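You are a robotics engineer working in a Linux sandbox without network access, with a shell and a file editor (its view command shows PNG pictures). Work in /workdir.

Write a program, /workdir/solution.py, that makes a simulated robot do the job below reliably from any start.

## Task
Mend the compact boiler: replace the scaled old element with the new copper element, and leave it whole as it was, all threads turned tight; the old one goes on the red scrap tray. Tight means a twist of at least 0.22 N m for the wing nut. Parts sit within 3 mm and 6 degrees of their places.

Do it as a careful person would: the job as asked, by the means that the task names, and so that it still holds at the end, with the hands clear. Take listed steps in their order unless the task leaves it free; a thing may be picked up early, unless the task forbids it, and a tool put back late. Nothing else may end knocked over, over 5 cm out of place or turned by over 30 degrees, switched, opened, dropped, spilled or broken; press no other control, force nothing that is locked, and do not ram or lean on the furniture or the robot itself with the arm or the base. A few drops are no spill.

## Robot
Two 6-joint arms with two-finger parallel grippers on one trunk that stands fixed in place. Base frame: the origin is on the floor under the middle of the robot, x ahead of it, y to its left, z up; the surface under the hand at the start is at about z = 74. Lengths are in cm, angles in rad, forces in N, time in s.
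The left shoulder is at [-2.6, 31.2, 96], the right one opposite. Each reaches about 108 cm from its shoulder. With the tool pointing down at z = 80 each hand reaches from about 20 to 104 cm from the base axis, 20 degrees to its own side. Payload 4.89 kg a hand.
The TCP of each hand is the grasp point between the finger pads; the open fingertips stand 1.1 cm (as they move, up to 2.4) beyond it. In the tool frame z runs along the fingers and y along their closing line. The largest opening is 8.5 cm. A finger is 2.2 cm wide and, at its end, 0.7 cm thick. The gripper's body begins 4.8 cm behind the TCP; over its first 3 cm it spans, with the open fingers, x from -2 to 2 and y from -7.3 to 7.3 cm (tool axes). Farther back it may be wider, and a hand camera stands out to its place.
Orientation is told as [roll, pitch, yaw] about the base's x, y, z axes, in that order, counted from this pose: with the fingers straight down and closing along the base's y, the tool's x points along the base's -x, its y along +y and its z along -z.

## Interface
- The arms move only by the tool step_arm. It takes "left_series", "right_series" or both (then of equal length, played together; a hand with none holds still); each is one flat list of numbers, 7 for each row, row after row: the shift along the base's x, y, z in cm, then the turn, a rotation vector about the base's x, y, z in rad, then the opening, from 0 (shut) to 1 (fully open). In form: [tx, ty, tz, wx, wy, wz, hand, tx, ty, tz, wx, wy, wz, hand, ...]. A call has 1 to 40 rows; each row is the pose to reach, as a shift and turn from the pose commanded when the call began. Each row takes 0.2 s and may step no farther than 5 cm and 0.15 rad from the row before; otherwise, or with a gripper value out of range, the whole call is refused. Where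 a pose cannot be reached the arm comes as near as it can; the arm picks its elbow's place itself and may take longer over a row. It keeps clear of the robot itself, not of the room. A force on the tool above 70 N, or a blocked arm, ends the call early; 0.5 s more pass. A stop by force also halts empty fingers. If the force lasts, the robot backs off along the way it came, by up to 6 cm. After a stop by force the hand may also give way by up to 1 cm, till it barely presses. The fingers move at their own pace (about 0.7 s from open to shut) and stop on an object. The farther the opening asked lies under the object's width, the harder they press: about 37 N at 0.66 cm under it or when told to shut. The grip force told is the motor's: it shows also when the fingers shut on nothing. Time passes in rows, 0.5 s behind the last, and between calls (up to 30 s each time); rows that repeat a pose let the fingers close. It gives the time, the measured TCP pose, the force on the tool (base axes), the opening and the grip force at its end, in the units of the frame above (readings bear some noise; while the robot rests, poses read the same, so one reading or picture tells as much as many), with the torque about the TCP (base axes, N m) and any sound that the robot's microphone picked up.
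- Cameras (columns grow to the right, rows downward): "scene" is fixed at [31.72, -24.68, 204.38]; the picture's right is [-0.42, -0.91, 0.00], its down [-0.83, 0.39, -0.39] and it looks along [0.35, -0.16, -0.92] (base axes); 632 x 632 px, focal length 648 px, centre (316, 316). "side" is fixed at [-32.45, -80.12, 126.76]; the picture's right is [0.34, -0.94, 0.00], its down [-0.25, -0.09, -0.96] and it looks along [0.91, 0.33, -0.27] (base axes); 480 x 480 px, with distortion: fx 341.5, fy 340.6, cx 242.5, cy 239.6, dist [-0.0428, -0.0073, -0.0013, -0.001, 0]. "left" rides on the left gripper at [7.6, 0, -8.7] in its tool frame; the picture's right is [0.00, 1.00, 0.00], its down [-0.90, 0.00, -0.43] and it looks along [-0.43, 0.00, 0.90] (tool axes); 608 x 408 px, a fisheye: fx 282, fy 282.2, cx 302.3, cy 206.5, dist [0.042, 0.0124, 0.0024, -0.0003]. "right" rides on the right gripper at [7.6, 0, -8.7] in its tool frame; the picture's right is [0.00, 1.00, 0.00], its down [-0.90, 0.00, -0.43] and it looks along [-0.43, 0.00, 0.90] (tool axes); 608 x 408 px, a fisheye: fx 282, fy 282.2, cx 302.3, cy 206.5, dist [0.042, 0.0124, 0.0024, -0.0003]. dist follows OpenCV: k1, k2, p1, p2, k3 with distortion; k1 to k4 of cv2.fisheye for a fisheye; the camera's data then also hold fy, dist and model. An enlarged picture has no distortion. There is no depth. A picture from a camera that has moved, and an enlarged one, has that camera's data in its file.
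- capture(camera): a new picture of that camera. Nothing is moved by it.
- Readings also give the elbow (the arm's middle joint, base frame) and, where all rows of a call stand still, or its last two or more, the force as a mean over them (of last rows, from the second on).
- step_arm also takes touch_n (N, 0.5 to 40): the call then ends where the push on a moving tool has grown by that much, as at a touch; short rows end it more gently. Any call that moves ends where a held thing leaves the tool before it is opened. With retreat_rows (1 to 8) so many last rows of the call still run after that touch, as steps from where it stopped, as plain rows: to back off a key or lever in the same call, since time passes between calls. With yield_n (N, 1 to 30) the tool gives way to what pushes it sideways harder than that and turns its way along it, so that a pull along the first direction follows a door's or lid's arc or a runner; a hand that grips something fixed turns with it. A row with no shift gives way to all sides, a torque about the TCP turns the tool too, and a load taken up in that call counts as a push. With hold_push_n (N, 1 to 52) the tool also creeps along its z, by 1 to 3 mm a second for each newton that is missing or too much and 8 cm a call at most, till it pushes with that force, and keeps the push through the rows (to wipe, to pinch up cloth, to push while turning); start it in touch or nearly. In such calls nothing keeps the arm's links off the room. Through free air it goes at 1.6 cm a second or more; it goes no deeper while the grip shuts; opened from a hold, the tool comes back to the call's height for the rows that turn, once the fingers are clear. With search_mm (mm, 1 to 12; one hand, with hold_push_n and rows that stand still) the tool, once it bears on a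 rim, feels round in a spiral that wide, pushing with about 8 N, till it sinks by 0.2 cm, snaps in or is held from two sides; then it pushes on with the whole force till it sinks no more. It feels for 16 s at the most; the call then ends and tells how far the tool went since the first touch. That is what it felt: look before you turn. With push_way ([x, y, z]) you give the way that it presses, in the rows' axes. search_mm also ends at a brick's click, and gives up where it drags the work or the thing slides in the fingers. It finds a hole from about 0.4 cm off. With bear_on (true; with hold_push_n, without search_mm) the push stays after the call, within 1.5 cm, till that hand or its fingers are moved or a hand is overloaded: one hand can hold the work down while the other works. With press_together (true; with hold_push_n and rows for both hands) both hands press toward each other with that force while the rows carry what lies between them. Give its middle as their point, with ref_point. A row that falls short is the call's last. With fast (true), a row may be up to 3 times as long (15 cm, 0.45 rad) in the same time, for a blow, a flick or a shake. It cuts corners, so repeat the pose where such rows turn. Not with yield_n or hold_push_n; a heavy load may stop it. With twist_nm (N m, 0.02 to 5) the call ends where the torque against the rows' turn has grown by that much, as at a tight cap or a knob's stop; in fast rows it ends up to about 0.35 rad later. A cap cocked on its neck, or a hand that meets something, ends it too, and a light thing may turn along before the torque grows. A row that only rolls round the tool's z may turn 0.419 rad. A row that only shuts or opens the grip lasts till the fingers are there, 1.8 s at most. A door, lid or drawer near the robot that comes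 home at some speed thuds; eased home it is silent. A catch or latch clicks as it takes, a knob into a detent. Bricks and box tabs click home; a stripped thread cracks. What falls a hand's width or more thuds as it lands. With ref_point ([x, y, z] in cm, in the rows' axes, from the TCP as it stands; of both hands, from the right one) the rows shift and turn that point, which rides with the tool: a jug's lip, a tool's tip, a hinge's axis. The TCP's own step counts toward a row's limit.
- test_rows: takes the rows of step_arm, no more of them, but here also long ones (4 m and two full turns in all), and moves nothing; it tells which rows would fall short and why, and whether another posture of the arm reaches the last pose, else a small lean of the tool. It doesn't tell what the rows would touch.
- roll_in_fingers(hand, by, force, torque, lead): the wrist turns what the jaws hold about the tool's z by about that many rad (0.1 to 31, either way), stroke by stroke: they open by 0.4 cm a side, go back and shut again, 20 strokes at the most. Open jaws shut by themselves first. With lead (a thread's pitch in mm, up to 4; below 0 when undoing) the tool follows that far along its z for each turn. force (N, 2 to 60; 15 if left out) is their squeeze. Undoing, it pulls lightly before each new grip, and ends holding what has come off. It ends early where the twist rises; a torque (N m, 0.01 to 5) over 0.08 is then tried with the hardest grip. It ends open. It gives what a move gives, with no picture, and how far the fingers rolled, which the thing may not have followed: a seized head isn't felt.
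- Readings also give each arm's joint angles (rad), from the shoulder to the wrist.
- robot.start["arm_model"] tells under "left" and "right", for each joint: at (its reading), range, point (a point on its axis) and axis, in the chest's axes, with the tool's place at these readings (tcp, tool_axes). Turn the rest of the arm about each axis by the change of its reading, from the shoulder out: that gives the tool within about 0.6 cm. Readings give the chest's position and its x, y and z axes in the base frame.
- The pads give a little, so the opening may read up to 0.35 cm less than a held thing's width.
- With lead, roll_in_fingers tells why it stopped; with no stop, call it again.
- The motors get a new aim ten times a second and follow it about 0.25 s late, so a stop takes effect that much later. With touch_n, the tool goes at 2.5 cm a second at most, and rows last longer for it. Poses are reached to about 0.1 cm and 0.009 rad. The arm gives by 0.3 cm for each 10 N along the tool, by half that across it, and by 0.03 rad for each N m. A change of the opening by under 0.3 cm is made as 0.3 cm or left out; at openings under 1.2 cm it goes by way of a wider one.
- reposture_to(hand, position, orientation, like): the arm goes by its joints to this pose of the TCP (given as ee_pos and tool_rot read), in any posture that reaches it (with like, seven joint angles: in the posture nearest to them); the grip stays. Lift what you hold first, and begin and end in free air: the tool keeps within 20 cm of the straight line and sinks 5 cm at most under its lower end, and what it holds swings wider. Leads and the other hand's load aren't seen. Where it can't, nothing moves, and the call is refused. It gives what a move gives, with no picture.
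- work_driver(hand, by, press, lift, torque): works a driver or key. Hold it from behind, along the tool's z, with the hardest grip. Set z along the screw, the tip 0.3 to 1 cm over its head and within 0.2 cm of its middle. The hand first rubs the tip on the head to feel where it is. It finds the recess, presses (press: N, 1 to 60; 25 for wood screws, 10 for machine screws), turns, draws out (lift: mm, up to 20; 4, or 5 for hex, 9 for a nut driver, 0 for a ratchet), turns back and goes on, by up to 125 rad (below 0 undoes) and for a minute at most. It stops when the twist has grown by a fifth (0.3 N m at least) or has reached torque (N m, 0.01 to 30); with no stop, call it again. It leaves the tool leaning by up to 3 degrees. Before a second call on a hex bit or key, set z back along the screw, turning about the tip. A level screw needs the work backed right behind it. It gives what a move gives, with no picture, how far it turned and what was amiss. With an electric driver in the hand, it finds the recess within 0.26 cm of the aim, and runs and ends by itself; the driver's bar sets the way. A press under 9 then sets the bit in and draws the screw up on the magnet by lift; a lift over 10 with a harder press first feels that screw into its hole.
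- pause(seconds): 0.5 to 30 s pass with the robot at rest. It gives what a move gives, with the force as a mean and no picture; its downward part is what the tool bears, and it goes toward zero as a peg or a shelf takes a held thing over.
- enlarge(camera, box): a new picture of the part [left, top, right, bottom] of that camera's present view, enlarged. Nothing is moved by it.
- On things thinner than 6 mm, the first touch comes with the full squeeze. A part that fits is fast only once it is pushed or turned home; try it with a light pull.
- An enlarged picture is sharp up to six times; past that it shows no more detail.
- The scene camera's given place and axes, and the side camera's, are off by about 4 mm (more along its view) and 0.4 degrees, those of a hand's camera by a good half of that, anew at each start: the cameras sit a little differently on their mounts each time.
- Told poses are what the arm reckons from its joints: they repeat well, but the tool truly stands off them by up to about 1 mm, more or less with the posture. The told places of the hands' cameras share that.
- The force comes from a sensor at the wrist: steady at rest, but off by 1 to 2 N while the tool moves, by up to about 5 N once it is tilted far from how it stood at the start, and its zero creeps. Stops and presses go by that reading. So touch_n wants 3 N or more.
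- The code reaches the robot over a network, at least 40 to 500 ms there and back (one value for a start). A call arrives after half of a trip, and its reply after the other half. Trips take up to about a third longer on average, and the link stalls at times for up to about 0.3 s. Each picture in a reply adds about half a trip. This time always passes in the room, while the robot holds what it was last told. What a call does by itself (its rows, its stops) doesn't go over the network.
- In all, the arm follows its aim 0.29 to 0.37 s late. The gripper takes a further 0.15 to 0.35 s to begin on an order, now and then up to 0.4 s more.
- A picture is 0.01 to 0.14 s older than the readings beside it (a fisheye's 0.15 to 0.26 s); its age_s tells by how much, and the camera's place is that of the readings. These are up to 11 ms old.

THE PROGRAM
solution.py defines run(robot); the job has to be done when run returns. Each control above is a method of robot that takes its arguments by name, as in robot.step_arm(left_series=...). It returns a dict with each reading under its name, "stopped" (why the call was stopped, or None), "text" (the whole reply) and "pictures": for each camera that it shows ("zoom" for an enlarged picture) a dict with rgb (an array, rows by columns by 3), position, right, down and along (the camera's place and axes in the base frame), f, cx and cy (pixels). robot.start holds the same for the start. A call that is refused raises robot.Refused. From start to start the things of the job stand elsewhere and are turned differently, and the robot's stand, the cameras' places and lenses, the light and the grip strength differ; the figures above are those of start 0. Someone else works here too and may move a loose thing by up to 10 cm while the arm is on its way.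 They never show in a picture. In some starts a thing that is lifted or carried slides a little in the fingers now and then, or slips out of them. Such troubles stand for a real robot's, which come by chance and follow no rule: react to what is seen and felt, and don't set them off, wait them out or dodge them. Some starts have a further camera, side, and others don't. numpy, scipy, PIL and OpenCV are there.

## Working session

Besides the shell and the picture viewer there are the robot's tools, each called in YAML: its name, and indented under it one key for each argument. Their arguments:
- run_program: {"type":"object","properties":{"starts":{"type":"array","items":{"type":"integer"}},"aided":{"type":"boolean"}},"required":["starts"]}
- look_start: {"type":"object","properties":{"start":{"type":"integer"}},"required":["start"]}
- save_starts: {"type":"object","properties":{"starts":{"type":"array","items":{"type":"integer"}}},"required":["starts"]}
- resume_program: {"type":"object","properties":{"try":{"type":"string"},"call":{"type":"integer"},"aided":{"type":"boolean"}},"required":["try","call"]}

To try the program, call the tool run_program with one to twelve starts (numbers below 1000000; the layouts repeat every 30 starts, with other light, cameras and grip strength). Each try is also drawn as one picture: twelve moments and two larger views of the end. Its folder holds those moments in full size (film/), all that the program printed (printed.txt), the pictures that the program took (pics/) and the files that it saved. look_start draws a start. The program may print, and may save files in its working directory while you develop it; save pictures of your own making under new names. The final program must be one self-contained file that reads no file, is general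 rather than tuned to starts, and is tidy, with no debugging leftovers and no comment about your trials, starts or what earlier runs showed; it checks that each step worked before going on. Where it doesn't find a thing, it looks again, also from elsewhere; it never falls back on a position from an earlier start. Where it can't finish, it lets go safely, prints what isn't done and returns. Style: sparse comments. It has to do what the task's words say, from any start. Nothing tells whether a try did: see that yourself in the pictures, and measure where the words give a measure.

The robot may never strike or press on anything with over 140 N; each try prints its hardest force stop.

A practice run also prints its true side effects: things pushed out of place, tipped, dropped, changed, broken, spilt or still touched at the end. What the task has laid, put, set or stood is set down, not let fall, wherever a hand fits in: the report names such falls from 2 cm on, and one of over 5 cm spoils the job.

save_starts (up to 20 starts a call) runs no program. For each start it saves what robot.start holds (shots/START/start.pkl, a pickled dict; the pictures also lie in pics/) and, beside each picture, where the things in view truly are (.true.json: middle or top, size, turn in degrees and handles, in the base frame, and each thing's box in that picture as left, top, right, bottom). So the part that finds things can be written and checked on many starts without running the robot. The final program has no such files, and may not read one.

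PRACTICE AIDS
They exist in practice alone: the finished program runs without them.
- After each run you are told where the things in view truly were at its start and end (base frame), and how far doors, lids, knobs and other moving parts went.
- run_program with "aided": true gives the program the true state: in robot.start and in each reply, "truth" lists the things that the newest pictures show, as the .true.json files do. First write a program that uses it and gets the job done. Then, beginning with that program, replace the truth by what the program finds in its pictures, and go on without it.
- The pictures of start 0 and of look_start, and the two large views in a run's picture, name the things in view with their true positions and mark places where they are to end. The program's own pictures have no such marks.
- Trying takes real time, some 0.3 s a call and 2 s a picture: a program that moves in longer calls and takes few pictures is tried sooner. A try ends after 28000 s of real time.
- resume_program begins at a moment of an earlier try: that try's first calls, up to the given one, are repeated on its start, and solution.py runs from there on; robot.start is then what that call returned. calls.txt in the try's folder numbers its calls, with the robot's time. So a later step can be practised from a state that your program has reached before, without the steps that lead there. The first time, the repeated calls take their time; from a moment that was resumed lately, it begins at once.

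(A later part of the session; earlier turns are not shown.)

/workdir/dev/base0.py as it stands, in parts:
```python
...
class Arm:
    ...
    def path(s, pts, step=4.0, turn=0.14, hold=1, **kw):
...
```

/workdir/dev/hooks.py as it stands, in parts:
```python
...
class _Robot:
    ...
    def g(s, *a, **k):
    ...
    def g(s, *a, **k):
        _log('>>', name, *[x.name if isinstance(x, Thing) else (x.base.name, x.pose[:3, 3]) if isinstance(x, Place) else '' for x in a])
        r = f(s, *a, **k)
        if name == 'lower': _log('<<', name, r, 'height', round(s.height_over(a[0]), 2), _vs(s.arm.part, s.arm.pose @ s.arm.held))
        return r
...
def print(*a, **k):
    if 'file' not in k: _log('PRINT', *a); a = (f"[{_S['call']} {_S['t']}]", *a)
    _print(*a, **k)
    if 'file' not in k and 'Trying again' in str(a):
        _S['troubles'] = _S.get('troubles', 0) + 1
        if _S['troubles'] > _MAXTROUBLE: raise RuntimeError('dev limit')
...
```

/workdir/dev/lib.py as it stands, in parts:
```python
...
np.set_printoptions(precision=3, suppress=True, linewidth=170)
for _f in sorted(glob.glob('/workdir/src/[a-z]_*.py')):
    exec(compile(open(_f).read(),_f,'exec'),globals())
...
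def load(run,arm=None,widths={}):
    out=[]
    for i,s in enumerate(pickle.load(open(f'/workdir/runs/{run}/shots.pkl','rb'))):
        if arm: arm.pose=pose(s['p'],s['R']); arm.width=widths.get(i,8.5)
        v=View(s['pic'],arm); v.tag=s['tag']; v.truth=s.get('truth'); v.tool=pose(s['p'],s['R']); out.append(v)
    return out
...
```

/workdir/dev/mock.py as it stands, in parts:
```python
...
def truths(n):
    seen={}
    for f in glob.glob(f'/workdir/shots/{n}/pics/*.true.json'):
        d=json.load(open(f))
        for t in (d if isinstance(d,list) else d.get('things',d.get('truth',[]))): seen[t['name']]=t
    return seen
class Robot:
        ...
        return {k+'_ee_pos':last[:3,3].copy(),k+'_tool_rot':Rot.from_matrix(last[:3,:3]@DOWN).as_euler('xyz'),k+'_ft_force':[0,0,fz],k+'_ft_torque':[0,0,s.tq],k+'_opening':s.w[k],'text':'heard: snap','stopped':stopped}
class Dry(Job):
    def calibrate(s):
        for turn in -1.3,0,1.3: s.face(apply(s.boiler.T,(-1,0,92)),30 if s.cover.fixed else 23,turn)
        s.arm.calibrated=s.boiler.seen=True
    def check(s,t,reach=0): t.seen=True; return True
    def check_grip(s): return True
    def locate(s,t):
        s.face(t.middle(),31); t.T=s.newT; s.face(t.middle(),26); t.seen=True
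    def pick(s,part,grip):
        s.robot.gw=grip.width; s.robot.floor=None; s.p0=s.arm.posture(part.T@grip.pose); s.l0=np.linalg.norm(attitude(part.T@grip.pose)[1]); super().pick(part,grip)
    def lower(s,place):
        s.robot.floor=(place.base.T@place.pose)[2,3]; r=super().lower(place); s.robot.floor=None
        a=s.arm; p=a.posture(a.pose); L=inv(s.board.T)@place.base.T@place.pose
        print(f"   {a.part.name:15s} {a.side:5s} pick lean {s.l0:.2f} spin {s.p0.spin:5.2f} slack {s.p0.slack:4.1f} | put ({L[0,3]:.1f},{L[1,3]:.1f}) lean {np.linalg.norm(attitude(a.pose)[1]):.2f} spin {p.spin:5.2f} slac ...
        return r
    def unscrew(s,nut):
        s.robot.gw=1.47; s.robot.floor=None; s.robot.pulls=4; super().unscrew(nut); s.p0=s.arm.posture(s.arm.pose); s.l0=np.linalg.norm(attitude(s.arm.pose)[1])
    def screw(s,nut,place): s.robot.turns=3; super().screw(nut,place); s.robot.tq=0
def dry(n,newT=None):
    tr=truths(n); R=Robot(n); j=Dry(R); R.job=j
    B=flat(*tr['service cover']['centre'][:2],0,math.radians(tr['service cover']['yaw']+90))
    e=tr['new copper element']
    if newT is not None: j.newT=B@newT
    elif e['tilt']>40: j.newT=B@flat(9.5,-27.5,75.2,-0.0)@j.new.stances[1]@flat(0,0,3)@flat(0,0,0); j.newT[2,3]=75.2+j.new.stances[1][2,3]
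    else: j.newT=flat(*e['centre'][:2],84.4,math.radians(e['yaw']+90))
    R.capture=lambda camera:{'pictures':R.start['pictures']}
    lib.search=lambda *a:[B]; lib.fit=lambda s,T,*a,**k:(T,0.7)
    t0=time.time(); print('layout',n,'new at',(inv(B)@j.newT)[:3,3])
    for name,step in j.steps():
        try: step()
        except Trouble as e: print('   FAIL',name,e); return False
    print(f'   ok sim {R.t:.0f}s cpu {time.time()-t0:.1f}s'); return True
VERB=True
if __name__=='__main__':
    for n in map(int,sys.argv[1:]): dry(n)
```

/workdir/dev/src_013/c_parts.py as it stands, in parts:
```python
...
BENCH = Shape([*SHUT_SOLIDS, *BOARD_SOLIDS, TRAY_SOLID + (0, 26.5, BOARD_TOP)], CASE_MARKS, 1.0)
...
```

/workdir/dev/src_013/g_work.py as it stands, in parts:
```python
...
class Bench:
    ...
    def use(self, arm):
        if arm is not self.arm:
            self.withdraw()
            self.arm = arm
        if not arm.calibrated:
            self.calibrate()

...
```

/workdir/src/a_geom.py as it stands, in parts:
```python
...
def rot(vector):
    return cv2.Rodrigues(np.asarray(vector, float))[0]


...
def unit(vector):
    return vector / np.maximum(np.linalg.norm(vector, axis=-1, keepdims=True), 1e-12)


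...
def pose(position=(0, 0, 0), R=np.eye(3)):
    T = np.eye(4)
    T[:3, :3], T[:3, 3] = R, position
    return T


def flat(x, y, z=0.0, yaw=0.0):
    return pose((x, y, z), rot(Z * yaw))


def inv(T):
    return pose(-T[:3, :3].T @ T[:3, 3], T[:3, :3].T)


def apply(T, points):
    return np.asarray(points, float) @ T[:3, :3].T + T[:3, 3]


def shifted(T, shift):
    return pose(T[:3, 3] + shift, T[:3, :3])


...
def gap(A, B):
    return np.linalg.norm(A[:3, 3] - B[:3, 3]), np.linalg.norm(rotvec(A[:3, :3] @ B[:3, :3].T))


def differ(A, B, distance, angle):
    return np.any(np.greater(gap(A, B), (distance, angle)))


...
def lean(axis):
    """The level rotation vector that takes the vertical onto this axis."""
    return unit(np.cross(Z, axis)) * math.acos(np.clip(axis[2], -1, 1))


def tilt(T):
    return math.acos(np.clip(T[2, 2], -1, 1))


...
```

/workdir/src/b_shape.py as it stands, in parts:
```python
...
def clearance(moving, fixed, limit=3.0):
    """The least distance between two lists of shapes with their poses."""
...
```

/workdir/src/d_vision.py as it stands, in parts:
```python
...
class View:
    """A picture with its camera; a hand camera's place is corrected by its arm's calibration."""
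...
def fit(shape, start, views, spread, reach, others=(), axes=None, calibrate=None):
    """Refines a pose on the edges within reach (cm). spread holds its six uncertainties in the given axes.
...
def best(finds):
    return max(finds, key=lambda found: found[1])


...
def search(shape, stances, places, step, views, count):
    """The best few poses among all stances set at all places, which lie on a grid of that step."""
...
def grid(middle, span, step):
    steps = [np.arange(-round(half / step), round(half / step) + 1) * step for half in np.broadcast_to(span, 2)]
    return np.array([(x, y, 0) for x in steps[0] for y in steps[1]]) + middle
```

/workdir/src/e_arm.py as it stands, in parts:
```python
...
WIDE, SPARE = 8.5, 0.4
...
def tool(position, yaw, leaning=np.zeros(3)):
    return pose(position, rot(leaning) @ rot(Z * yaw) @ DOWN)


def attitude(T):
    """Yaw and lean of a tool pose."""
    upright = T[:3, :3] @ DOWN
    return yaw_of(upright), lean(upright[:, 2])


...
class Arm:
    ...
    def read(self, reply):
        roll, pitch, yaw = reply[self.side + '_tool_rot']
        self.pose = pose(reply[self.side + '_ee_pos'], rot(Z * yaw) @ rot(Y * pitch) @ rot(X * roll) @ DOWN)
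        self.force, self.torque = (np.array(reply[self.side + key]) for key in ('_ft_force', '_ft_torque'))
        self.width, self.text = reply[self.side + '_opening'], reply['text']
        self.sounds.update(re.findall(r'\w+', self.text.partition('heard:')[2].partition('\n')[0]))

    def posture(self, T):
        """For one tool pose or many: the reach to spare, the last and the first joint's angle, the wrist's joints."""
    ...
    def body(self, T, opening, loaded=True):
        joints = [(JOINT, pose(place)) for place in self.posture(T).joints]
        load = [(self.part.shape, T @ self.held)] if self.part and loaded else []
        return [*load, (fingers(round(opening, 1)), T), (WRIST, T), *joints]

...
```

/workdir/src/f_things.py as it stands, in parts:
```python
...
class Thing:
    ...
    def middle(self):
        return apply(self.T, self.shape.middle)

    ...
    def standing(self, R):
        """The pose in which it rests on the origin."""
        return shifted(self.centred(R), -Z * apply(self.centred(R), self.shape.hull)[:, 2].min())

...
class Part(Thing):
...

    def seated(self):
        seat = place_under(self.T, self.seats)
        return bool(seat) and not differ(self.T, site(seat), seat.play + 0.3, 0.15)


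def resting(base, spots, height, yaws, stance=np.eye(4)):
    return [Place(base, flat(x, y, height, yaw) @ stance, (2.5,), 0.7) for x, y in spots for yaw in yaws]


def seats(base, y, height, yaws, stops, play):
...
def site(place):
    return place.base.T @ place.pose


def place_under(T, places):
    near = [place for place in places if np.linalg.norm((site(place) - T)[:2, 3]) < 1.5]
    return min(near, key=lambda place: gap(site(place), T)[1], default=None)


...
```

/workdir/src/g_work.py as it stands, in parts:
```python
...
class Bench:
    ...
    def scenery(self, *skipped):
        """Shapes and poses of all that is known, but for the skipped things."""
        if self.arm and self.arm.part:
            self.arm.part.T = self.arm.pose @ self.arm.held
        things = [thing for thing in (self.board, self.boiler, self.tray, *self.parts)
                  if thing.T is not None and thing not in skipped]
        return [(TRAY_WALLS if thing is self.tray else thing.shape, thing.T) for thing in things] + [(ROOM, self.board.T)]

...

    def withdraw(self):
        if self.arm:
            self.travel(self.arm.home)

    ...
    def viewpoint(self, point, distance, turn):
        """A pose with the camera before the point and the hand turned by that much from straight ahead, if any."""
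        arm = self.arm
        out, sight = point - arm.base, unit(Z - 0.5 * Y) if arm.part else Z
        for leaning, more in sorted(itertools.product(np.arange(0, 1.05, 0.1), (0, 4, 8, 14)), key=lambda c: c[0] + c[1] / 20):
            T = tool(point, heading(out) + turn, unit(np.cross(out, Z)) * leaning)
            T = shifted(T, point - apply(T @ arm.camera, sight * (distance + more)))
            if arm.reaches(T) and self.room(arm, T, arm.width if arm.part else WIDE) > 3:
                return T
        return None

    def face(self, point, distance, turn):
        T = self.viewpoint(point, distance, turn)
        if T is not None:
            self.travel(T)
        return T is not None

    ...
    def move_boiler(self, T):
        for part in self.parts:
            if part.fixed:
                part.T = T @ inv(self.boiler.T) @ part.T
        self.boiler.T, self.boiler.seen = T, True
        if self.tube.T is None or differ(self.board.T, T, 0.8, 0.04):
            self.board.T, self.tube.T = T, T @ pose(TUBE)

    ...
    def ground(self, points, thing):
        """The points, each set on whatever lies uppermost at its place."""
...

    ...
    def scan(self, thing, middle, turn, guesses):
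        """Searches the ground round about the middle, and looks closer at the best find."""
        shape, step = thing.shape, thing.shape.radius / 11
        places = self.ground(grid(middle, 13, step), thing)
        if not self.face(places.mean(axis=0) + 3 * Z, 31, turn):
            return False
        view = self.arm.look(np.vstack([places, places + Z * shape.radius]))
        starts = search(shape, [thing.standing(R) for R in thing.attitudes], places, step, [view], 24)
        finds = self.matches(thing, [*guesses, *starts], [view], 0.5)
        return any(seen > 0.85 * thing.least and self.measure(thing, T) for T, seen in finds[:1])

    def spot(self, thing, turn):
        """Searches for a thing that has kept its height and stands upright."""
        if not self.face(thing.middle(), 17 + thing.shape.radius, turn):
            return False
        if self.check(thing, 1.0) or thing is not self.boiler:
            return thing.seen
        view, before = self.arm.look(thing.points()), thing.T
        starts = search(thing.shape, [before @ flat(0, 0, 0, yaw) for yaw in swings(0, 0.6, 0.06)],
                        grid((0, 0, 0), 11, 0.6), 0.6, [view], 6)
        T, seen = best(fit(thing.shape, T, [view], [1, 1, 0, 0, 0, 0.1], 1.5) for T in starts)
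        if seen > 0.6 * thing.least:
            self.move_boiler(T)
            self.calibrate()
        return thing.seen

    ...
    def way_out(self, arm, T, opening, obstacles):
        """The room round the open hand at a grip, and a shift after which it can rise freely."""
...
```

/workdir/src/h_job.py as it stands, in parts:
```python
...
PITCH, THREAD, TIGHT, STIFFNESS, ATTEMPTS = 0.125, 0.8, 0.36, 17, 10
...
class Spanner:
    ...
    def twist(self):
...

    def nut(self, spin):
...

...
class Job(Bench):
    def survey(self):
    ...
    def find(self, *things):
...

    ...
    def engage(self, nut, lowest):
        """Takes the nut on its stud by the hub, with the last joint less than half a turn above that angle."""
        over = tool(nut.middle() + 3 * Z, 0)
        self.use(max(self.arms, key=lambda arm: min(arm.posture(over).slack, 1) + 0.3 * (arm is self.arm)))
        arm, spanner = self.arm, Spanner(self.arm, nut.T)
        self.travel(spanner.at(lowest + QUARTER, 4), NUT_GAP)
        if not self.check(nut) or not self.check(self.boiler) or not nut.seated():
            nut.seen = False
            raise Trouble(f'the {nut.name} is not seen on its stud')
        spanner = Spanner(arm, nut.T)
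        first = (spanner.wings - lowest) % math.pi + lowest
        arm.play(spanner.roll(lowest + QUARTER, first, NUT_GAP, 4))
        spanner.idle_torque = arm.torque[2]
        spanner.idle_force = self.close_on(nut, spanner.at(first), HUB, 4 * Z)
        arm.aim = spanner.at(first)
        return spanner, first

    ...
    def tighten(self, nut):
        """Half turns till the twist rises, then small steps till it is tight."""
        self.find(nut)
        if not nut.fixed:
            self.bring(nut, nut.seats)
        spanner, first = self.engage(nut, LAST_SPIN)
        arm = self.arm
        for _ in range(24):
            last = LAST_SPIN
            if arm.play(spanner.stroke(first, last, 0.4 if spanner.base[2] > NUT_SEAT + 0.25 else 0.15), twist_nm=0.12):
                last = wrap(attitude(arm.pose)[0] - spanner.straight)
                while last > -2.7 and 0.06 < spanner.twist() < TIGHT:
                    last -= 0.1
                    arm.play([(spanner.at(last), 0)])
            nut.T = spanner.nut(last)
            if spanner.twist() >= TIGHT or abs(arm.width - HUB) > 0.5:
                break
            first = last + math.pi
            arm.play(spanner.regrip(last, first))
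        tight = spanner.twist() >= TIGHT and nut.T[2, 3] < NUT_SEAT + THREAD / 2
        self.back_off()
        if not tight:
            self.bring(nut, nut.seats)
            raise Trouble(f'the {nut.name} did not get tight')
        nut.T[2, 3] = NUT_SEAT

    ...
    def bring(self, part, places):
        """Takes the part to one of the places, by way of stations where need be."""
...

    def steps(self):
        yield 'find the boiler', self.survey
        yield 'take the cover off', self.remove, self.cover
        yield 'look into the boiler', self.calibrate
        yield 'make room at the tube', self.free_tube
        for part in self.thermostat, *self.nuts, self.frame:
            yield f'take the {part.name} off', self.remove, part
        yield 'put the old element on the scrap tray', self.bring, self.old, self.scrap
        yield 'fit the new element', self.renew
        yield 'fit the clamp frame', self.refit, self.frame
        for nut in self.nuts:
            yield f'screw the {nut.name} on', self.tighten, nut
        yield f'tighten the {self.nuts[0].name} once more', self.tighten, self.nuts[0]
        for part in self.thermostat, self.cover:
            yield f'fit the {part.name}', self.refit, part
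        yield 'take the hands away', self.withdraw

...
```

```bash
cd /workdir && cat > dev/ed.py <<'P'
def sub(f,a,b,n=1):
    f=f if '/' in f else [g for g in __import__('glob').glob('/workdir/src/'+f+'_*.py')][0]
    s=open(f).read(); assert s.count(a)>=1,(f,a)
    if n==1: assert s.count(a)==1,(f,a,s.count(a))
    open(f,'w').write(s.replace(a,b))
def span(f,a,b,new):
    f=f if '/' in f else [g for g in __import__('glob').glob('/workdir/src/'+f+'_*.py')][0]
    s=open(f).read(); i=s.index(a); j=s.index(b,i) if b else len(s)
    open(f,'w').write(s[:i]+new+s[j:])
P
PYTHONPATH=dev python - <<'P'
from ed import *
sub('h','while last > -2.7 and 0.06 < spanner.twist() < TIGHT:','while last > -2.7 and spanner.twist() < TIGHT:')
sub('h','''        over = tool(nut.middle() + 3 * Z, 0)
        self.use(max(self.arms, key=lambda arm: min(arm.posture(over).slack, 1) + 0.3 * (arm is self.arm)))
''','''        self.turn_to(nut.middle() + 3 * Z, 0.3)
''')
sub('h','if not self.check(nut) or not self.check(self.boiler) or not nut.seated():','if not (self.check(nut) and nut.seated()):')
sub('h','''    def steps(self):''','''    def review(self):
        for thing in self.tray, self.old:
            self.spot(thing, 0)
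            self.find(thing)
        if np.abs(apply(inv(self.tray.T), self.old.middle())[:2]).max() > 7:
            self.bring(self.old, self.scrap)

    def steps(self):''')
sub('h','''        yield 'take the hands away\'''','''        yield 'see that the old element is still on the tray', self.review
        yield 'take the hands away\'''')
span('f','    def seated(self):','def resting(','''    def seated(self):
        seat = place_under(self.T, self.seats)
        if not seat:
            return False
        height = (self.T - site(seat))[2, 3]
        return abs(height) < seat.play and not differ(self.T, shifted(site(seat), Z * height), 0.6, 0.2)


''')
sub('g','''    def withdraw(self):''','''    def turn_to(self, point, margin):
        """Changes to the other arm if that one reaches the point better by the margin."""
        if not self.arm.part:
            self.use(max(self.arms, key=lambda arm: min(arm.posture(tool(point, 0)).slack, 1) + margin * (arm is self.arm)))

    def withdraw(self):''')
sub('g','unit(Z - 0.5 * Y) if arm.part else Z','unit(Z - (0.35 + 0.045 * arm.part.shape.radius) * Y) if arm.part else Z')
sub('g','''        if not self.face(places.mean(axis=0) + 3 * Z, 31, turn):''','''        self.turn_to(places.mean(axis=0) + 12 * Z, 8)
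        if not self.face(places.mean(axis=0) + 3 * Z, 31, turn):''')
sub('g','''        if not self.face(thing.middle(), 17 + thing.shape.radius, turn):''','''        self.turn_to(thing.middle() + 12 * Z, 8)
        if not self.face(thing.middle(), 17 + thing.shape.radius, turn):''')

span('dev/mock.py','class Dry(Job):',None,'''class Dry(Job):
    def calibrate(s):
        for turn in -1.3,0,1.3: s.face(apply(s.boiler.T,(-1,0,92)),30 if s.cover.fixed else 23,turn)
        s.move_boiler(s.boiler.T); s.arm.calibrated=True
    def check(s,t,reach=0): t.seen=True; return True
    def check_grip(s): return True
    def locate(s,t):
        s.turn_to(t.middle()+8*Z,8); assert s.face(t.middle(),31,0)
        if t is s.new and s.newT is not None: t.T=s.newT; s.newT=None
        t.seen=True
    def pick(s,part,grip):
        s.robot.gw=grip.width; s.robot.floor=None; s.p0=s.arm.posture(part.T@grip.pose); s.l0=np.linalg.norm(attitude(part.T@grip.pose)[1]); super().pick(part,grip)
    def lower(s,place):
        s.robot.floor=site(place)[2,3]; r=super().lower(place); s.robot.floor=None
        a=s.arm; p=a.posture(a.pose); L=inv(s.board.T)@site(place)
        print(f"   {a.part.name:15s} {a.side:5s} pick lean {s.l0:.2f} spin {s.p0.spin:5.2f} slack {s.p0.slack:4.1f} | put ({L[0,3]:.1f},{L[1,3]:.1f}) tilt {tilt(L):.1f} lean {np.linalg.norm(attitude(a.pose)[1]):.2f} spin {p.spin:5.2f} slack {p.slack:4.1f} w {a.grip.width}") if VERB else None
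        return r
    def engage(s,nut,lowest): s.robot.gw=1.47; s.robot.floor=None; s.robot.tq=0; return super().engage(nut,lowest)
    def unscrew(s,nut):
        s.robot.pulls=4; super().unscrew(nut); s.p0=s.arm.posture(s.arm.pose); s.l0=np.linalg.norm(attitude(s.arm.pose)[1])
    def tighten(s,nut): s.robot.turns=3; super().tighten(nut); s.robot.tq=0
def setup(n,newT=None):
    tr=truths(n); R=Robot(n); j=Dry(R); R.job=j
    B=flat(*tr['service cover']['centre'][:2],0,math.radians(tr['service cover']['yaw']+90))
    e=tr['new copper element']
    if newT is not None: j.newT=B@newT
    elif e['tilt']>40: j.newT=B@flat(11,-27.5,75.2,0)@j.new.standing(j.new.sides[0])
    else: j.newT=flat(*e['centre'][:2],84.4,math.radians(e['yaw']+90))
    R.capture=lambda camera:{'pictures':R.start['pictures']}
    lib.search=lambda *a:[B]; lib.fit=lambda s,T,*a,**k:(T,0.7)
    return j,B
def dry(n,newT=None):
    j,B=setup(n,newT); t0=time.time(); print('layout',n,'new at',(inv(B)@j.newT)[:3,3])
    for name,step,*a in j.steps():
        try: step(*a)
        except Trouble as e: print('   FAIL',name,e); return False
    print(f'   ok sim {j.robot.t:.0f}s cpu {time.time()-t0:.1f}s'); return True
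VERB=True
if __name__=='__main__':
    for n in map(int,sys.argv[1:]): dry(n)
''')
P
python dev/mock.py 0 2 13
```

```text
layout 0 new at [  9.892 -27.377  84.4  ]Traceback (most recent call last):
  File "/workdir/dev/mock.py", line 75, in <module>
    for n in map(int,sys.argv[1:]): dry(n)
                                    ~~~^^^
  File "/workdir/dev/mock.py", line 70, in dry
    try: step(*a)
         ~~~~^^^^
  File "/workdir/src/h_job.py", line 303, in remove
    self.bring(part, part.spots)
    ~~~~~~~~~~^^^^^^^^^^^^^^^^^^
  File "/workdir/src/h_job.py", line 289, in bring
    self.find(*self.parts, places[0].base)
    ~~~~~~~~~^^^^^^^^^^^^^^^^^^^^^^^^^^^^^
  File "/workdir/src/h_job.py", line 69, in find
    self.locate(thing)
    ~~~~~~~~~~~^^^^^^^
  File "/workdir/dev/mock.py", line 43, in locate
    s.turn_to(t.middle()+8*Z,8); assert s.face(t.middle(),31,0)
                                        ~~~~~~^^^^^^^^^^^^^^^^^
AssertionError
```

```bash
cd /workdir && PYTHONPATH=dev python - <<'P'
from ed import *
sub('g','arm.width if arm.part else WIDE) > 3:','arm.width if arm.part else WIDE) > 2.8:')
P
python dev/mock.py 0 2 13
```

```text
layout 0 new at [  9.892 -27.377  84.4  ]
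   cover           right pick lean 0.00 spin  0.99 slack 11.9 | put (-16.0,27.0) tilt 0.0 lean 0.00 spin  0.61 slack  3.7 w 2.6
   thermostat      right pick lean 0.00 spin -0.32 slack 13.0 | put (-10.2,-33.1) tilt 0.0 lean 0.00 spin  0.14 slack 42.4 w 4.0
   left wing nut   right pick lean 0.00 spin  0.29 slack  7.2 | put (-8.8,5.3) tilt 0.0 lean 0.00 spin -0.71 slack 15.9 w 1.47
   right wing nut  right pick lean 0.00 spin  0.29 slack 17.3 | put (-8.8,2.0) tilt 0.0 lean 0.00 spin -0.67 slack 18.4 w 1.47
   clamp frame     right pick lean 0.00 spin  0.99 slack 13.9 | put (-8.8,-8.6) tilt 0.0 lean 0.00 spin  1.03 slack 25.9 w 5.6
   old element     right pick lean 0.15 spin  0.22 slack 17.7 | put (-2.5,25.0) tilt 0.0 lean 0.15 spin -0.04 slack  1.8 w 2.16
   new element     right pick lean 0.00 spin  0.08 slack 21.3 | put (0.0,0.0) tilt 0.0 lean 0.00 spin  0.47 slack 13.6 w 2.16
   clamp frame     right pick lean 0.00 spin  1.03 slack 25.9 | put (0.0,0.0) tilt 0.0 lean 0.00 spin  0.99 slack 13.9 w 5.6
   left wing nut   right pick lean 0.00 spin -0.71 slack 15.9 | put (0.0,7.8) tilt 0.0 lean 0.00 spin  0.91 slack  8.3 w 1.47
   right wing nut  right pick lean 0.00 spin -0.67 slack 18.4 | put (0.0,-7.8) tilt 0.0 lean 0.00 spin  1.09 slack 18.5 w 1.47
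   thermostat      right pick lean 0.00 spin  0.14 slack 42.4 | put (0.0,0.0) tilt 0.0 lean 0.00 spin -0.32 slack 13.0 w 4.0
   cover           right pick lean 0.00 spin  0.61 slack  3.7 | put (0.0,0.0) tilt 0.0 lean 0.00 spin  0.99 slack 11.9 w 2.6
   ok sim 553s cpu 3.0s
layout 2 new at [ 14.04  -27.5    78.733]
   cover           right pick lean 0.00 spin  1.01 slack  1.1 | put (-14.0,-50.0) tilt 0.0 lean 0.00 spin  1.69 slack 39.9 w 2.6
   thermostat      right pick lean 0.15 spin -0.31 slack  5.8 | put (-10.2,-33.1) tilt 0.0 lean 0.15 spin  0.08 slack 34.9 w 4.0
   left wing nut   left  pick lean 0.00 spin  0.29 slack  2.6 | put (-8.8,5.3) tilt 0.0 lean 0.00 spin  0.08 slack 11.6 w 1.47
   right wing nut  right pick lean 0.00 spin  0.29 slack  6.3 | put (-8.8,2.0) tilt 0.0 lean 0.00 spin -0.64 slack  7.7 w 1.47
   clamp frame     right pick lean 0.00 spin  1.01 slack  2.8 | put (-8.8,-8.6) tilt 0.0 lean 0.00 spin  1.04 slack 14.9 w 5.6
   old element     left  pick lean 0.15 spin -0.68 slack  5.3 | put (0.0,26.5) tilt 0.0 lean 0.15 spin  0.08 slack 10.5 w 2.16
   new element     right pick lean 0.07 spin -0.22 slack 13.4 | put (-11.0,-19.9) tilt 1.4 lean 0.07 spin  1.79 slack 26.8 w 6.7
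   new element     left  pick lean 1.08 spin  2.02 slack 25.0 | put (0.0,0.0) tilt 0.0 lean 0.45 spin -0.69 slack 12.1 w 2.16
   clamp frame     left  pick lean 0.00 spin -1.32 slack  7.4 | put (0.0,0.0) tilt 0.0 lean 0.00 spin -1.44 slack  2.0 w 5.6
   left wing nut   left  pick lean 0.00 spin  0.08 slack 11.6 | put (0.0,7.8) tilt 0.0 lean 0.00 spin  0.04 slack  3.6 w 1.47
   right wing nut  left  pick lean 0.10 spin  0.12 slack 13.5 | put (0.0,-7.8) tilt 0.0 lean 0.10 spin -0.05 slack  2.1 w 1.47
   thermostat      right pick lean 0.15 spin  0.08 slack 34.9 | put (-0.0,0.0) tilt 0.0 lean 0.15 spin -0.31 slack  5.8 w 4.0
   cover           right pick lean 0.00 spin  1.69 slack 39.9 | put (0.0,0.0) tilt 0.0 lean 0.00 spin  1.01 slack  1.1 w 2.6
   ok sim 682s cpu 17.3s
layout 13 new at [ -7.645 -28.715  84.4  ]
   cover           right pick lean 0.00 spin  0.91 slack  3.4 | put (-14.0,-50.0) tilt 0.0 lean 0.00 spin  1.60 slack 46.6 w 2.6
   new element     right pick lean 0.00 spin -0.85 slack 30.5 | put (-10.5,-23.5) tilt 0.0 lean 0.00 spin  0.06 slack 29.7 w 2.16
   thermostat      right pick lean 0.00 spin -0.14 slack  4.4 | put (-10.2,-33.1) tilt 0.0 lean 0.00 spin  0.22 slack 35.6 w 4.0
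   left wing nut   right pick lean 0.08 spin  0.29 slack  0.5 | put (-8.8,5.3) tilt 0.0 lean 0.06 spin -0.80 slack  7.4 w 1.47
   right wing nut  right pick lean 0.00 spin  0.29 slack  9.2 | put (-8.8,2.0) tilt 0.0 lean 0.00 spin -0.75 slack  9.2 w 1.47
   clamp frame     right pick lean 0.00 spin  0.91 slack  5.2 | put (-8.8,-8.6) tilt 0.0 lean 0.00 spin  0.93 slack 17.2 w 5.6
   old element     right pick lean 0.60 spin  0.12 slack 20.0 | put (-2.5,25.0) tilt 0.0 lean 0.60 spin -0.09 slack  1.8 w 2.16
   new element     right pick lean 0.00 spin  0.06 slack 29.7 | put (0.0,0.0) tilt 0.0 lean 0.00 spin -1.71 slack  4.9 w 2.16
   clamp frame     right pick lean 0.00 spin  0.93 slack 17.2 | put (0.0,0.0) tilt 0.0 lean 0.00 spin  0.91 slack  5.2 w 5.6
   left wing nut   right pick lean 0.10 spin -0.80 slack  8.3 | put (-0.0,7.8) tilt 0.0 lean 0.10 spin  0.06 slack  2.0 w 1.47
   right wing nut  right pick lean 0.00 spin -0.75 slack  9.2 | put (-0.0,-7.8) tilt 0.0 lean 0.00 spin  0.99 slack 10.3 w 1.47
   thermostat      right pick lean 0.00 spin  0.22 slack 35.6 | put (0.0,0.0) tilt 0.0 lean 0.00 spin -0.14 slack  4.4 w 4.0
   cover           right pick lean 0.00 spin  1.60 slack 46.6 | put (0.0,0.0) tilt 0.0 lean 0.00 spin  0.91 slack  3.4 w 2.6
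   ok sim 579s cpu 5.9s
```

```bash
cd /workdir && cat > /tmp/t1.py <<'P'
import sys; sys.path.insert(0,'dev')
from lib import *
for r in ['004','005','006','007','009','010']:
    S=pickle.load(open(f'runs/{r}_start8/shots.pkl','rb'))
    print(r,[(i,s['tag'],s['pic']['rgb'].shape[:2],round(s['pic']['f'])) for i,s in enumerate(S)])
print(S[0]['truth'])
P
python /tmp/t1.py; ls shots/0 shots/0/pics runs/011_start0
```

```text
004 [(0, 'all', (608, 608), 575), (1, 'nutL', (608, 608), 1805), (2, 'thermo', (608, 608), 1266), (3, 'all', (608, 608), 632), (4, 'nutL', (608, 608), 1930), (5, 'thermo', (608, 608), 1399), (6, 'all', (608, 608), 572), (7, 'all', (608, 608), 632), (8, 'all', (608, 608), 572), (9, 'all', (608, 608), 566), (10, 'nutL', (608, 608), 1846), (11, 'thermo', (608, 608), 1244)]
005 [(0, 'rack', (608, 608), 533), (1, 'rack', (608, 608), 534), (2, 'rack', (608, 608), 502), (3, 'atnut', (608, 608), 905), (4, 'atnut', (608, 608), 907), (5, 'atnut', (608, 608), 864)]
006 [(0, 'atnut', (608, 608), 913), (1, 'atnut', (608, 608), 864)]
007 [(0, 'thermo_hand', (608, 608), 508), (1, 'tube', (608, 608), 2074), (2, 'thermo_tube', (608, 608), 995), (3, 'nothermo', (608, 608), 575), (4, 'nut_hand', (608, 608), 935)]
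009 [(0, 'nuts', (608, 608), 1199), (1, 'nuts', (608, 608), 1190), (2, 'frame', (608, 608), 575), (3, 'frame', (608, 608), 573), (4, 'frame_hand', (608, 608), 378), (5, 'framepark', (608, 608), 630), (6, 'old', (608, 608), 573), (7, 'old', (608, 608), 572), (8, 'old', (608, 608), 572), (9, 'old', (608, 608), 575), (10, 'el_hand', (608, 608), 425), (11, 'el_hand', (608, 608), 443)]
010 [(0, 'oldstand', (608, 608), 988), (1, 'oldstand', (608, 608), 919), (2, 'oldstand', (608, 608), 919), (3, 'new', (608, 608), 1197), (4, 'new', (608, 608), 1119), (5, 'new', (608, 608), 1032), (6, 'empty', (608, 608), 575), (7, 'empty', (608, 608), 632), (8, 'empty', (608, 608), 575), (9, 'empty', (608, 608), 572), (10, 'cover', (608, 608), 575), (11, 'cover', (608, 608), 620), (12, 'cover', (608, 608), 573)]
[{'name': 'oval gasket', 'centre': [80.0, 25.2, 90.0], 'size': [11.4, 7.2, 0.4], 'yaw': -88.0, 'tilt': 0, 'foot_top_z': [89.8, 90.2]}, {'name': 'new copper element', 'centre': [90.1, -2.4, 81.3], 'size': [11.6, 7.2, 12.3], 'yaw': 27.0, 'tilt': 6, 'foot_top_z': [74.6, 88.0]}, {'name': 'clamp frame', 'centre': [71.6, 17.3, 90.9], 'size': [17.8, 5.6, 1.4], 'yaw': -88.0, 'tilt': 0, 'foot_top_z': [90.2, 91.6]}, {'name': 'wing nut', 'centre': [71.2, 30.7, 91.2], 'size': [3.6, 1.5, 2.1], 'yaw': -178.0, 'tilt': 0, 'foot_top_z': [90.2, 92.3]}, {'name': 'wing nut', 'centre': [71.2, 27.7, 91.2], 'size': [3.6, 1.5, 2.1], 'yaw': 3.0, 'tilt': 0, 'foot_top_z': [90.2, 92.3]}, {'name': 'stem thermostat', 'centre': [71.1, -8.2, 80.6], 'size': [4.0, 4.0, 10.0], 'yaw': -87.0, 'tilt': 0, 'foot_top_z': [75.6, 85.6]}, {'name': 'service cover', 'centre': [78.0, 51.7, 82.4], 'size': [21.4, 11.0, 8.3], 'yaw': -88.0, 'tilt': 0, 'foot_top_z': [78.2, 86.5]}, {'name': 'scaled old element', 'centre': [71.0, 0.6, 81.2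], 'size': [11.6, 7.2, 12.3], 'yaw': -88.0, 'tilt': 1, 'foot_top_z': [74.9, 87.5]}, {'name': 'compact boiler', 'centre': [81.0, 25.3, 83.9], 'size': [25.0, 26.9, 17.4], 'yaw': -88.0, 'tilt': 0, 'foot_top_z': [75.2, 92.6]}, {'name': 'repair board', 'centre': [78.8, 25.1, 79.7], 'size': [76.0, 33.0, 11.4], 'yaw': -88.0, 'tilt': 0, 'foot_top_z': [74.0, 85.4]}]
runs/011_start0:
calls.txt
film.png
home.pkl
printed.txt
solution.py

shots/0:
pics
start.pkl

shots/0/pics:
000_left.json
000_left.png
000_left.true.json
000_right.json
000_right.png
000_right.true.json
000_scene.json
000_scene.png
000_scene.true.json
000_side.json
000_side.png
000_side.true.json
```

```bash
cd /workdir && cat > dev/t_survey.py <<'P'
import sys,time; sys.path.insert(0,'dev')
from mock import *
for f in sorted(glob.glob('runs/011_start*/home.pkl')):
    n=int(re.search(r'start(\d+)',f)[1]); H=pickle.load(open(f,'rb')); tr=truths(n)
    B=flat(*tr['service cover']['centre'][:2],0,math.radians(tr['service cover']['yaw']+90))
    pics=H if isinstance(H,dict) else None
    out=[]
    for cam,p in pics.items():
        p=p.get('pictures',{cam:p}).get(cam,p) if 'rgb' not in p else p
        t=time.time(); view=View(p); stances=[flat(0,0,0,yaw) for yaw in np.arange(-1,.8,.06)]
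        fs=[fit(BENCH,T,[view],[2,2,.4,0,0,.06],2.0) for T in search(BENCH,stances,grid((85,0,0),(24,54),1.5),1.5,[view],6)]
        T,s=best(fs); wrong=max([s for T,s in fs if gap(T,B)[0]>4],default=0)
        out.append(f"{cam} {s:.2f}/{wrong:.2f} e{gap(T,B)[0]:.1f} {time.time()-t:.0f}s")
    print(n,' | '.join(out))
P
python dev/t_survey.py
```

```text
0 scene 0.67/0.25 e0.8 0s | right 0.48/0.23 e0.4 0s | left 0.49/0.29 e0.5 0s | side 0.66/0.34 e0.4 0s
1 scene 0.66/0.31 e0.3 0s | right 0.40/0.21 e0.4 0s | left 0.47/0.32 e0.5 0s | side 0.65/0.38 e1.0 0s
11 scene 0.63/0.28 e0.4 0s | right 0.41/0.22 e0.6 0s | left 0.52/0.28 e0.4 0s
12 scene 0.68/0.37 e0.6 0s | right 0.47/0.22 e0.3 0s | left 0.52/0.28 e0.3 0s | side 0.63/0.33 e0.5 0s
13 scene 0.63/0.33 e1.6 0s | right 0.40/0.24 e0.4 0s | left 0.49/0.28 e0.4 0s | side 0.62/0.35 e0.5 0s
14 scene 0.63/0.27 e0.5 0s | right 0.41/0.23 e0.5 0s | left 0.44/0.23 e0.8 0s
2 scene 0.68/0.35 e0.7 0s | right 0.45/0.23 e0.8 0s | left 0.52/0.28 e0.4 0s | side 0.64/0.31 e0.8 0s
3 scene 0.68/0.40 e0.7 0s | right 0.50/0.28 e0.5 0s | left 0.55/0.34 e0.2 0s | side 0.71/0.38 e0.5 0s
4 scene 0.63/0.38 e1.2 0s | right 0.51/0.26 e0.2 0s | left 0.48/0.27 e0.3 0s | side 0.67/0.38 e0.6 0s
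5 scene 0.67/0.36 e1.0 0s | right 0.41/0.21 e0.2 0s | left 0.47/0.28 e0.8 0s | side 0.62/0.30 e0.4 0s
7 scene 0.66/0.42 e0.3 0s | right 0.40/0.20 e0.4 0s | left 0.44/0.27 e0.3 0s | side 0.66/0.37 e0.6 0s
9 scene 0.62/0.31 e1.2 0s | right 0.40/0.23 e0.4 0s | left 0.47/0.25 e0.5 0s | side 0.67/0.35 e0.5 0s
```

```bash
cd /workdir && cat > dev/t_plan.py <<'P'
import sys,time; sys.path.insert(0,'dev')
import mock; from mock import *
def stable(shape,com):
    h=ConvexHull(shape.hull); out=[]
    for eq,sx in zip(h.equations,h.simplices):
        n=eq[:3]; on=shape.hull[np.abs(shape.hull@n+eq[3])<0.01]; R=rot(-lean(-n)) if n[2]<0.999 else rot(X*math.pi)
        P=(on@R.T)[:,:2].astype(np.float32); c=R@com
        m=cv2.pointPolygonTest(cv2.convexHull(P),tuple(map(float,c[:2])),True)
        if m>0.04*abs(com@n+eq[3]) and not any(np.allclose(R,o,atol=0.02) for o in out): out.append(R)
    return out
COM={'thermostat':(0,0,0.2),'left wing nut':(0,0,0.8),'clamp frame':(0,0,0.4),'new element':(0,0,-1.8),'cover':(0,0,4)}
def case(name,seed,tl=None):
    rng=np.random.default_rng(seed); n=int(rng.integers(15)); j,B=setup(n); j.survey(); j.find(j.new)
    part=[p for p in j.parts if p.name==name][0]
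    order=[j.cover,j.thermostat,*j.nuts,j.frame,j.old,j.new]
    if tilt(j.new.T)<0.5 and np.linalg.norm((j.new.T-j.tube.T)[:2,3])<9: j.new.T=site(j.new.spots[3])
    for p in order[:order.index(part)]:
        p.T=site(j.scrap[0] if p is j.old else p.spots[2*(p is j.nuts[1])]); p.fixed=False
    Rs=[rot(Y*1.36),rot(Y*math.pi)] if name=='thermostat' else stable(part.shape,np.array(COM[name]))
    tilts=sorted({round(tilt(R),1) for R in Rs}); tl=tl if tl is not None else tilts[seed%len(tilts)]
    Rs=[R for R in Rs if round(tilt(R),1)==tl]; R=Rs[rng.integers(len(Rs))]
    while True:
        xy=rng.uniform((-18,-42),(10,14)); g=j.ground(apply(B,[(*xy,0)]),part)[0]
        T=pose(g)@part.standing(rot(Z*rng.uniform(0,7))@R); P=apply(T,part.shape.hull); P=P[P[:,2]<g[2]+0.1]
        if np.ptp(j.ground(P,part)[:,2])<0.1 and clearance([(part.shape,shifted(T,Z*0.3))],j.scenery(part))>0.1: break
    part.T,part.fixed=T,False; t0=time.time()
    try: j.bring(part,part.seats if part is j.new else part.spots); r='ok'
    except (Trouble,AssertionError) as e: r='FAIL '+str(e)
    print(f'{name} seed {seed} layout {n} at {xy.round(1)} z {g[2]:.0f} tilt {tl} moves {j.moves}: {r} cpu {time.time()-t0:.0f}',flush=True)
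    return j
_put=Dry.put; Dry.moves=0
def put(s,p): s.moves+=1; _put(s,p)
Dry.put=put
if __name__=='__main__':
    mock.VERB=len(sys.argv)>4
    for seed in range(int(sys.argv[2]),int(sys.argv[3])): case(sys.argv[1],seed)
P
export OMP_NUM_THREADS=1; (timeout 500 python dev/t_plan.py thermostat 0 16 > /tmp/p1.txt 2>&1 &) ; timeout 500 python dev/t_plan.py "new element" 0 16 > /tmp/p2.txt 2>&1; sleep 5; cat /tmp/p1.txt /tmp/p2.txt
```

```text
thermostat seed 0 layout 12 at [ -7.1 -34.4] z 75 tilt 1.4 moves 2: ok cpu 1
thermostat seed 1 layout 7 at [  8.6 -33.9] z 75 tilt 3.1 moves 0: FAIL no hand can move the thermostat cpu 0
thermostat seed 2 layout 12 at [-16.5 -26.6] z 75 tilt 1.4 moves 1: ok cpu 0
thermostat seed 3 layout 12 at [-15.4 -17.7] z 75 tilt 3.1 moves 2: ok cpu 1
thermostat seed 4 layout 10 at [  7.3 -15.3] z 75 tilt 1.4 moves 0: FAIL no hand can move the thermostat cpu 1
thermostat seed 5 layout 10 at [9.3 8.3] z 90 tilt 3.1 moves 1: FAIL there is no clear way for the hand cpu 4
thermostat seed 6 layout 6 at [ -8.4 -21.3] z 75 tilt 1.4 moves 1: ok cpu 0
thermostat seed 7 layout 14 at [-9.6  6.9] z 90 tilt 3.1 moves 1: FAIL there is no clear way for the hand cpu 2
thermostat seed 8 layout 10 at [  9.6 -24.2] z 75 tilt 1.4 moves 1: ok cpu 0
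thermostat seed 9 layout 6 at [-10.   -8.2] z 90 tilt 3.1 moves 2: ok cpu 1
thermostat seed 10 layout 11 at [ -3.6 -34.4] z 75 tilt 1.4 moves 1: ok cpu 0
thermostat seed 11 layout 2 at [ -2.5 -14.9] z 75 tilt 3.1 moves 2: ok cpu 2
thermostat seed 12 layout 9 at [ -8.2 -29.1] z 75 tilt 1.4 moves 2: ok cpu 1
thermostat seed 13 layout 13 at [-15.8  11. ] z 75 tilt 3.1 moves 0: FAIL no hand can move the thermostat cpu 4
thermostat seed 14 layout 2 at [ -9.6 -16.1] z 75 tilt 1.4 moves 2: ok cpu 2
thermostat seed 15 layout 13 at [ -8.3 -16.4] z 75 tilt 3.1 moves 0: FAIL no hand can move the thermostat cpu 1
new element seed 0 layout 12 at [ -8.5 -20.1] z 75 tilt 0.0 moves 1: ok cpu 0
new element seed 1 layout 7 at [ -9.3 -18.3] z 75 tilt 1.3 moves 2: ok cpu 2
new element seed 2 layout 12 at [-12.8 -22.6] z 75 tilt 1.4 moves 1: ok cpu 0
new element seed 3 layout 12 at [ -9.6 -24.4] z 75 tilt 2.4 moves 0: FAIL no hand can move the new element cpu 0
new element seed 4 layout 10 at [ 9.1 10. ] z 90 tilt 3.1 moves 0: FAIL no hand can move the new element cpu 5
new element seed 5 layout 10 at [9.3 8.3] z 90 tilt 0.0 moves 1: ok cpu 0
new element seed 6 layout 6 at [ -8.4 -21.3] z 75 tilt 1.3 moves 1: ok cpu 0
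new element seed 7 layout 14 at [ -9.5 -26.4] z 75 tilt 1.4 moves 2: ok cpu 13
new element seed 8 layout 10 at [ -7.6 -26.1] z 75 tilt 2.4 moves 0: FAIL no hand can move the new element cpu 6
new element seed 9 layout 6 at [ 7.6 -2.3] z 90 tilt 3.1 moves 0: FAIL no hand can move the new element cpu 5
new element seed 10 layout 11 at [ -9.  -26.2] z 75 tilt 0.0 moves 1: ok cpu 0
new element seed 11 layout 2 at [  9.9 -16.3] z 75 tilt 1.3 moves 0: FAIL no hand can move the new element cpu 1
new element seed 12 layout 9 at [-10.8 -18.7] z 75 tilt 1.4 moves 1: ok cpu 0
new element seed 13 layout 13 at [ -9.1 -24.5] z 75 tilt 2.4 moves 0: FAIL no hand can move the new element cpu 0
new element seed 14 layout 2 at [9.9 5.3] z 90 tilt 3.1 moves 0: FAIL no hand can move the new element cpu 5
new element seed 15 layout 13 at [9.3 1.4] z 90 tilt 0.0 moves 1: ok cpu 0
```

```bash
cd /workdir && cat > /tmp/d1.py <<'P'
import sys; sys.path.insert(0,'dev')
from t_plan import *
import mock; mock.VERB=True
name=sys.argv[1]
for seed in map(int,sys.argv[2:]):
    j=case(name,seed); part=[p for p in j.parts if p.name==name][0]
    print('up in part frame',part.T[2,:3])
    for arm in j.arms[1:]:
      for g in part.grips:
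        T=part.T@g.pose; l=math.acos(np.clip(-T[2,2],-1,1)); p=arm.posture(T)
        if l<1.0 and p.free:
            print(arm.side,g.width,g.makeshift,'lean %.2f slack %.1f'%(l,p.slack),'self %.2f'%clearance(arm.body(T,g.opening,False),[(part.shape,part.T)],.8),'oth %.2f'%clearance(arm.body(T,g.opening,False),j.scenery(part),.8),'out %.2f'%j.way_out(arm,T,g.opening,j.scenery())[0])
P
python /tmp/d1.py "new element" 3 | head -50
```

```text
new element seed 3 layout 12 at [ -9.6 -24.4] z 75 tilt 2.4 moves 0: FAIL no hand can move the new element cpu 0
up in part frame [-0.706  0.    -0.708]
right 0.5 0.2 lean 0.98 slack -8.9 self 0.12 oth -0.55 out -1.00
right 0.5 0.2 lean 0.98 slack -8.9 self 0.12 oth -0.55 out -1.00
right 0.5 0.2 lean 0.79 slack -4.1 self 0.77 oth -0.81 out -1.00
right 0.5 0.2 lean 0.80 slack -5.4 self 0.73 oth -0.75 out -1.00
right 0.5 0.2 lean 0.80 slack -2.5 self 0.73 oth -0.34 out -1.00
right 0.5 0.2 lean 0.83 slack -6.4 self 0.65 oth -1.11 out -1.00
right 0.5 0.2 lean 0.83 slack -0.8 self 0.65 oth -1.12 out -1.00
right 0.5 0.2 lean 0.88 slack 1.1 self 0.49 oth -1.24 out -1.00
right 0.5 0.2 lean 0.88 slack -7.3 self 0.49 oth -1.24 out -1.00
right 0.5 0.2 lean 0.95 slack 3.2 self 0.34 oth -1.25 out -1.00
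right 0.5 0.2 lean 0.95 slack -7.8 self 0.34 oth -1.22 out -1.00
right 0.5 0.2 lean 0.79 slack -4.1 self 0.77 oth -0.93 out -1.00
right 0.5 0.2 lean 0.80 slack -2.5 self 0.73 oth -1.19 out -1.00
right 0.5 0.2 lean 0.80 slack -5.4 self 0.73 oth -0.77 out -1.00
right 0.5 0.2 lean 0.83 slack -0.8 self 0.65 oth -1.12 out -1.00
right 0.5 0.2 lean 0.83 slack -6.4 self 0.65 oth -1.07 out -1.00
right 0.5 0.2 lean 0.88 slack -7.3 self 0.49 oth -1.24 out -1.00
right 0.5 0.2 lean 0.88 slack 1.1 self 0.49 oth -1.24 out -1.00
right 0.5 0.2 lean 0.95 slack -7.8 self 0.34 oth -1.22 out -1.00
right 0.5 0.2 lean 0.95 slack 3.2 self 0.34 oth -1.14 out -1.00
right 0.5 0.2 lean 0.98 slack 6.8 self 0.12 oth -0.74 out -1.00
right 0.5 0.2 lean 0.98 slack 6.8 self 0.12 oth -0.74 out -1.00
right 6.7 0.5 lean 0.91 slack -0.6 self 0.80 oth -0.18 out -1.00
right 6.7 0.5 lean 0.76 slack 2.6 self 0.80 oth -0.08 out -1.00
right 6.7 0.5 lean 0.61 slack 5.9 self 0.80 oth -0.11 out -1.00
right 6.7 0.5 lean 0.46 slack 9.5 self 0.80 oth -0.04 out -1.00
right 6.7 0.5 lean 0.31 slack 13.1 self 0.80 oth -1.24 out -1.00
right 6.7 0.5 lean 0.16 slack 16.7 self 0.55 oth -1.22 out -1.00
right 6.7 0.5 lean 0.01 slack 20.3 self 0.50 oth -1.05 out -1.00
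right 6.7 0.5 lean 0.14 slack 23.7 self 0.45 oth -0.76 out -1.00
right 6.7 0.5 lean 0.29 slack 26.8 self 0.41 oth -0.78 out -1.00
right 6.7 0.5 lean 0.44 slack 29.5 self 0.38 oth -0.39 out -1.00
right 6.7 0.5 lean 0.59 slack 31.6 self 0.41 oth 0.03 out 0.03
right 6.7 0.5 lean 0.98 slack 33.7 self 0.41 oth 0.80 out 0.41
right 6.7 0.5 lean 0.83 slack 33.6 self 0.49 oth 0.55 out 0.49
right 6.7 0.5 lean 0.74 slack 33.1 self 0.49 oth 0.40 out 0.40
right 6.7 0.5 lean 0.16 slack 16.7 self 0.55 oth -1.22 out -1.00
right 6.7 0.5 lean 0.01 slack 20.3 self 0.50 oth -1.05 out -1.00
right 6.7 0.5 lean 0.14 slack 23.7 self 0.45 oth -0.76 out -1.00
right 6.7 0.5 lean 0.29 slack 26.8 self 0.41 oth -0.78 out -1.00
right 6.7 0.5 lean 0.44 slack 29.5 self 0.38 oth -0.39 out -1.00
right 6.7 0.5 lean 0.59 slack 31.6 self 0.41 oth 0.03 out 0.03
right 6.7 0.5 lean 0.74 slack 33.1 self 0.49 oth 0.40 out 0.40
right 3.46 0.5 lean 0.97 slack 38.3 self 0.80 oth -0.21 out -1.00
right 3.46 0.5 lean 0.97 slack 26.2 self 0.05 oth 0.80 out 0.05
right 3.46 0.5 lean 0.90 slack 38.8 self 0.80 oth 0.78 out 0.78
right 3.46 0.5 lean 0.90 slack 28.8 self 0.24 oth 0.80 out 0.24
right 3.46 0.5 lean 0.84 slack 38.7 self 0.80 oth 0.80 out 0.80
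```

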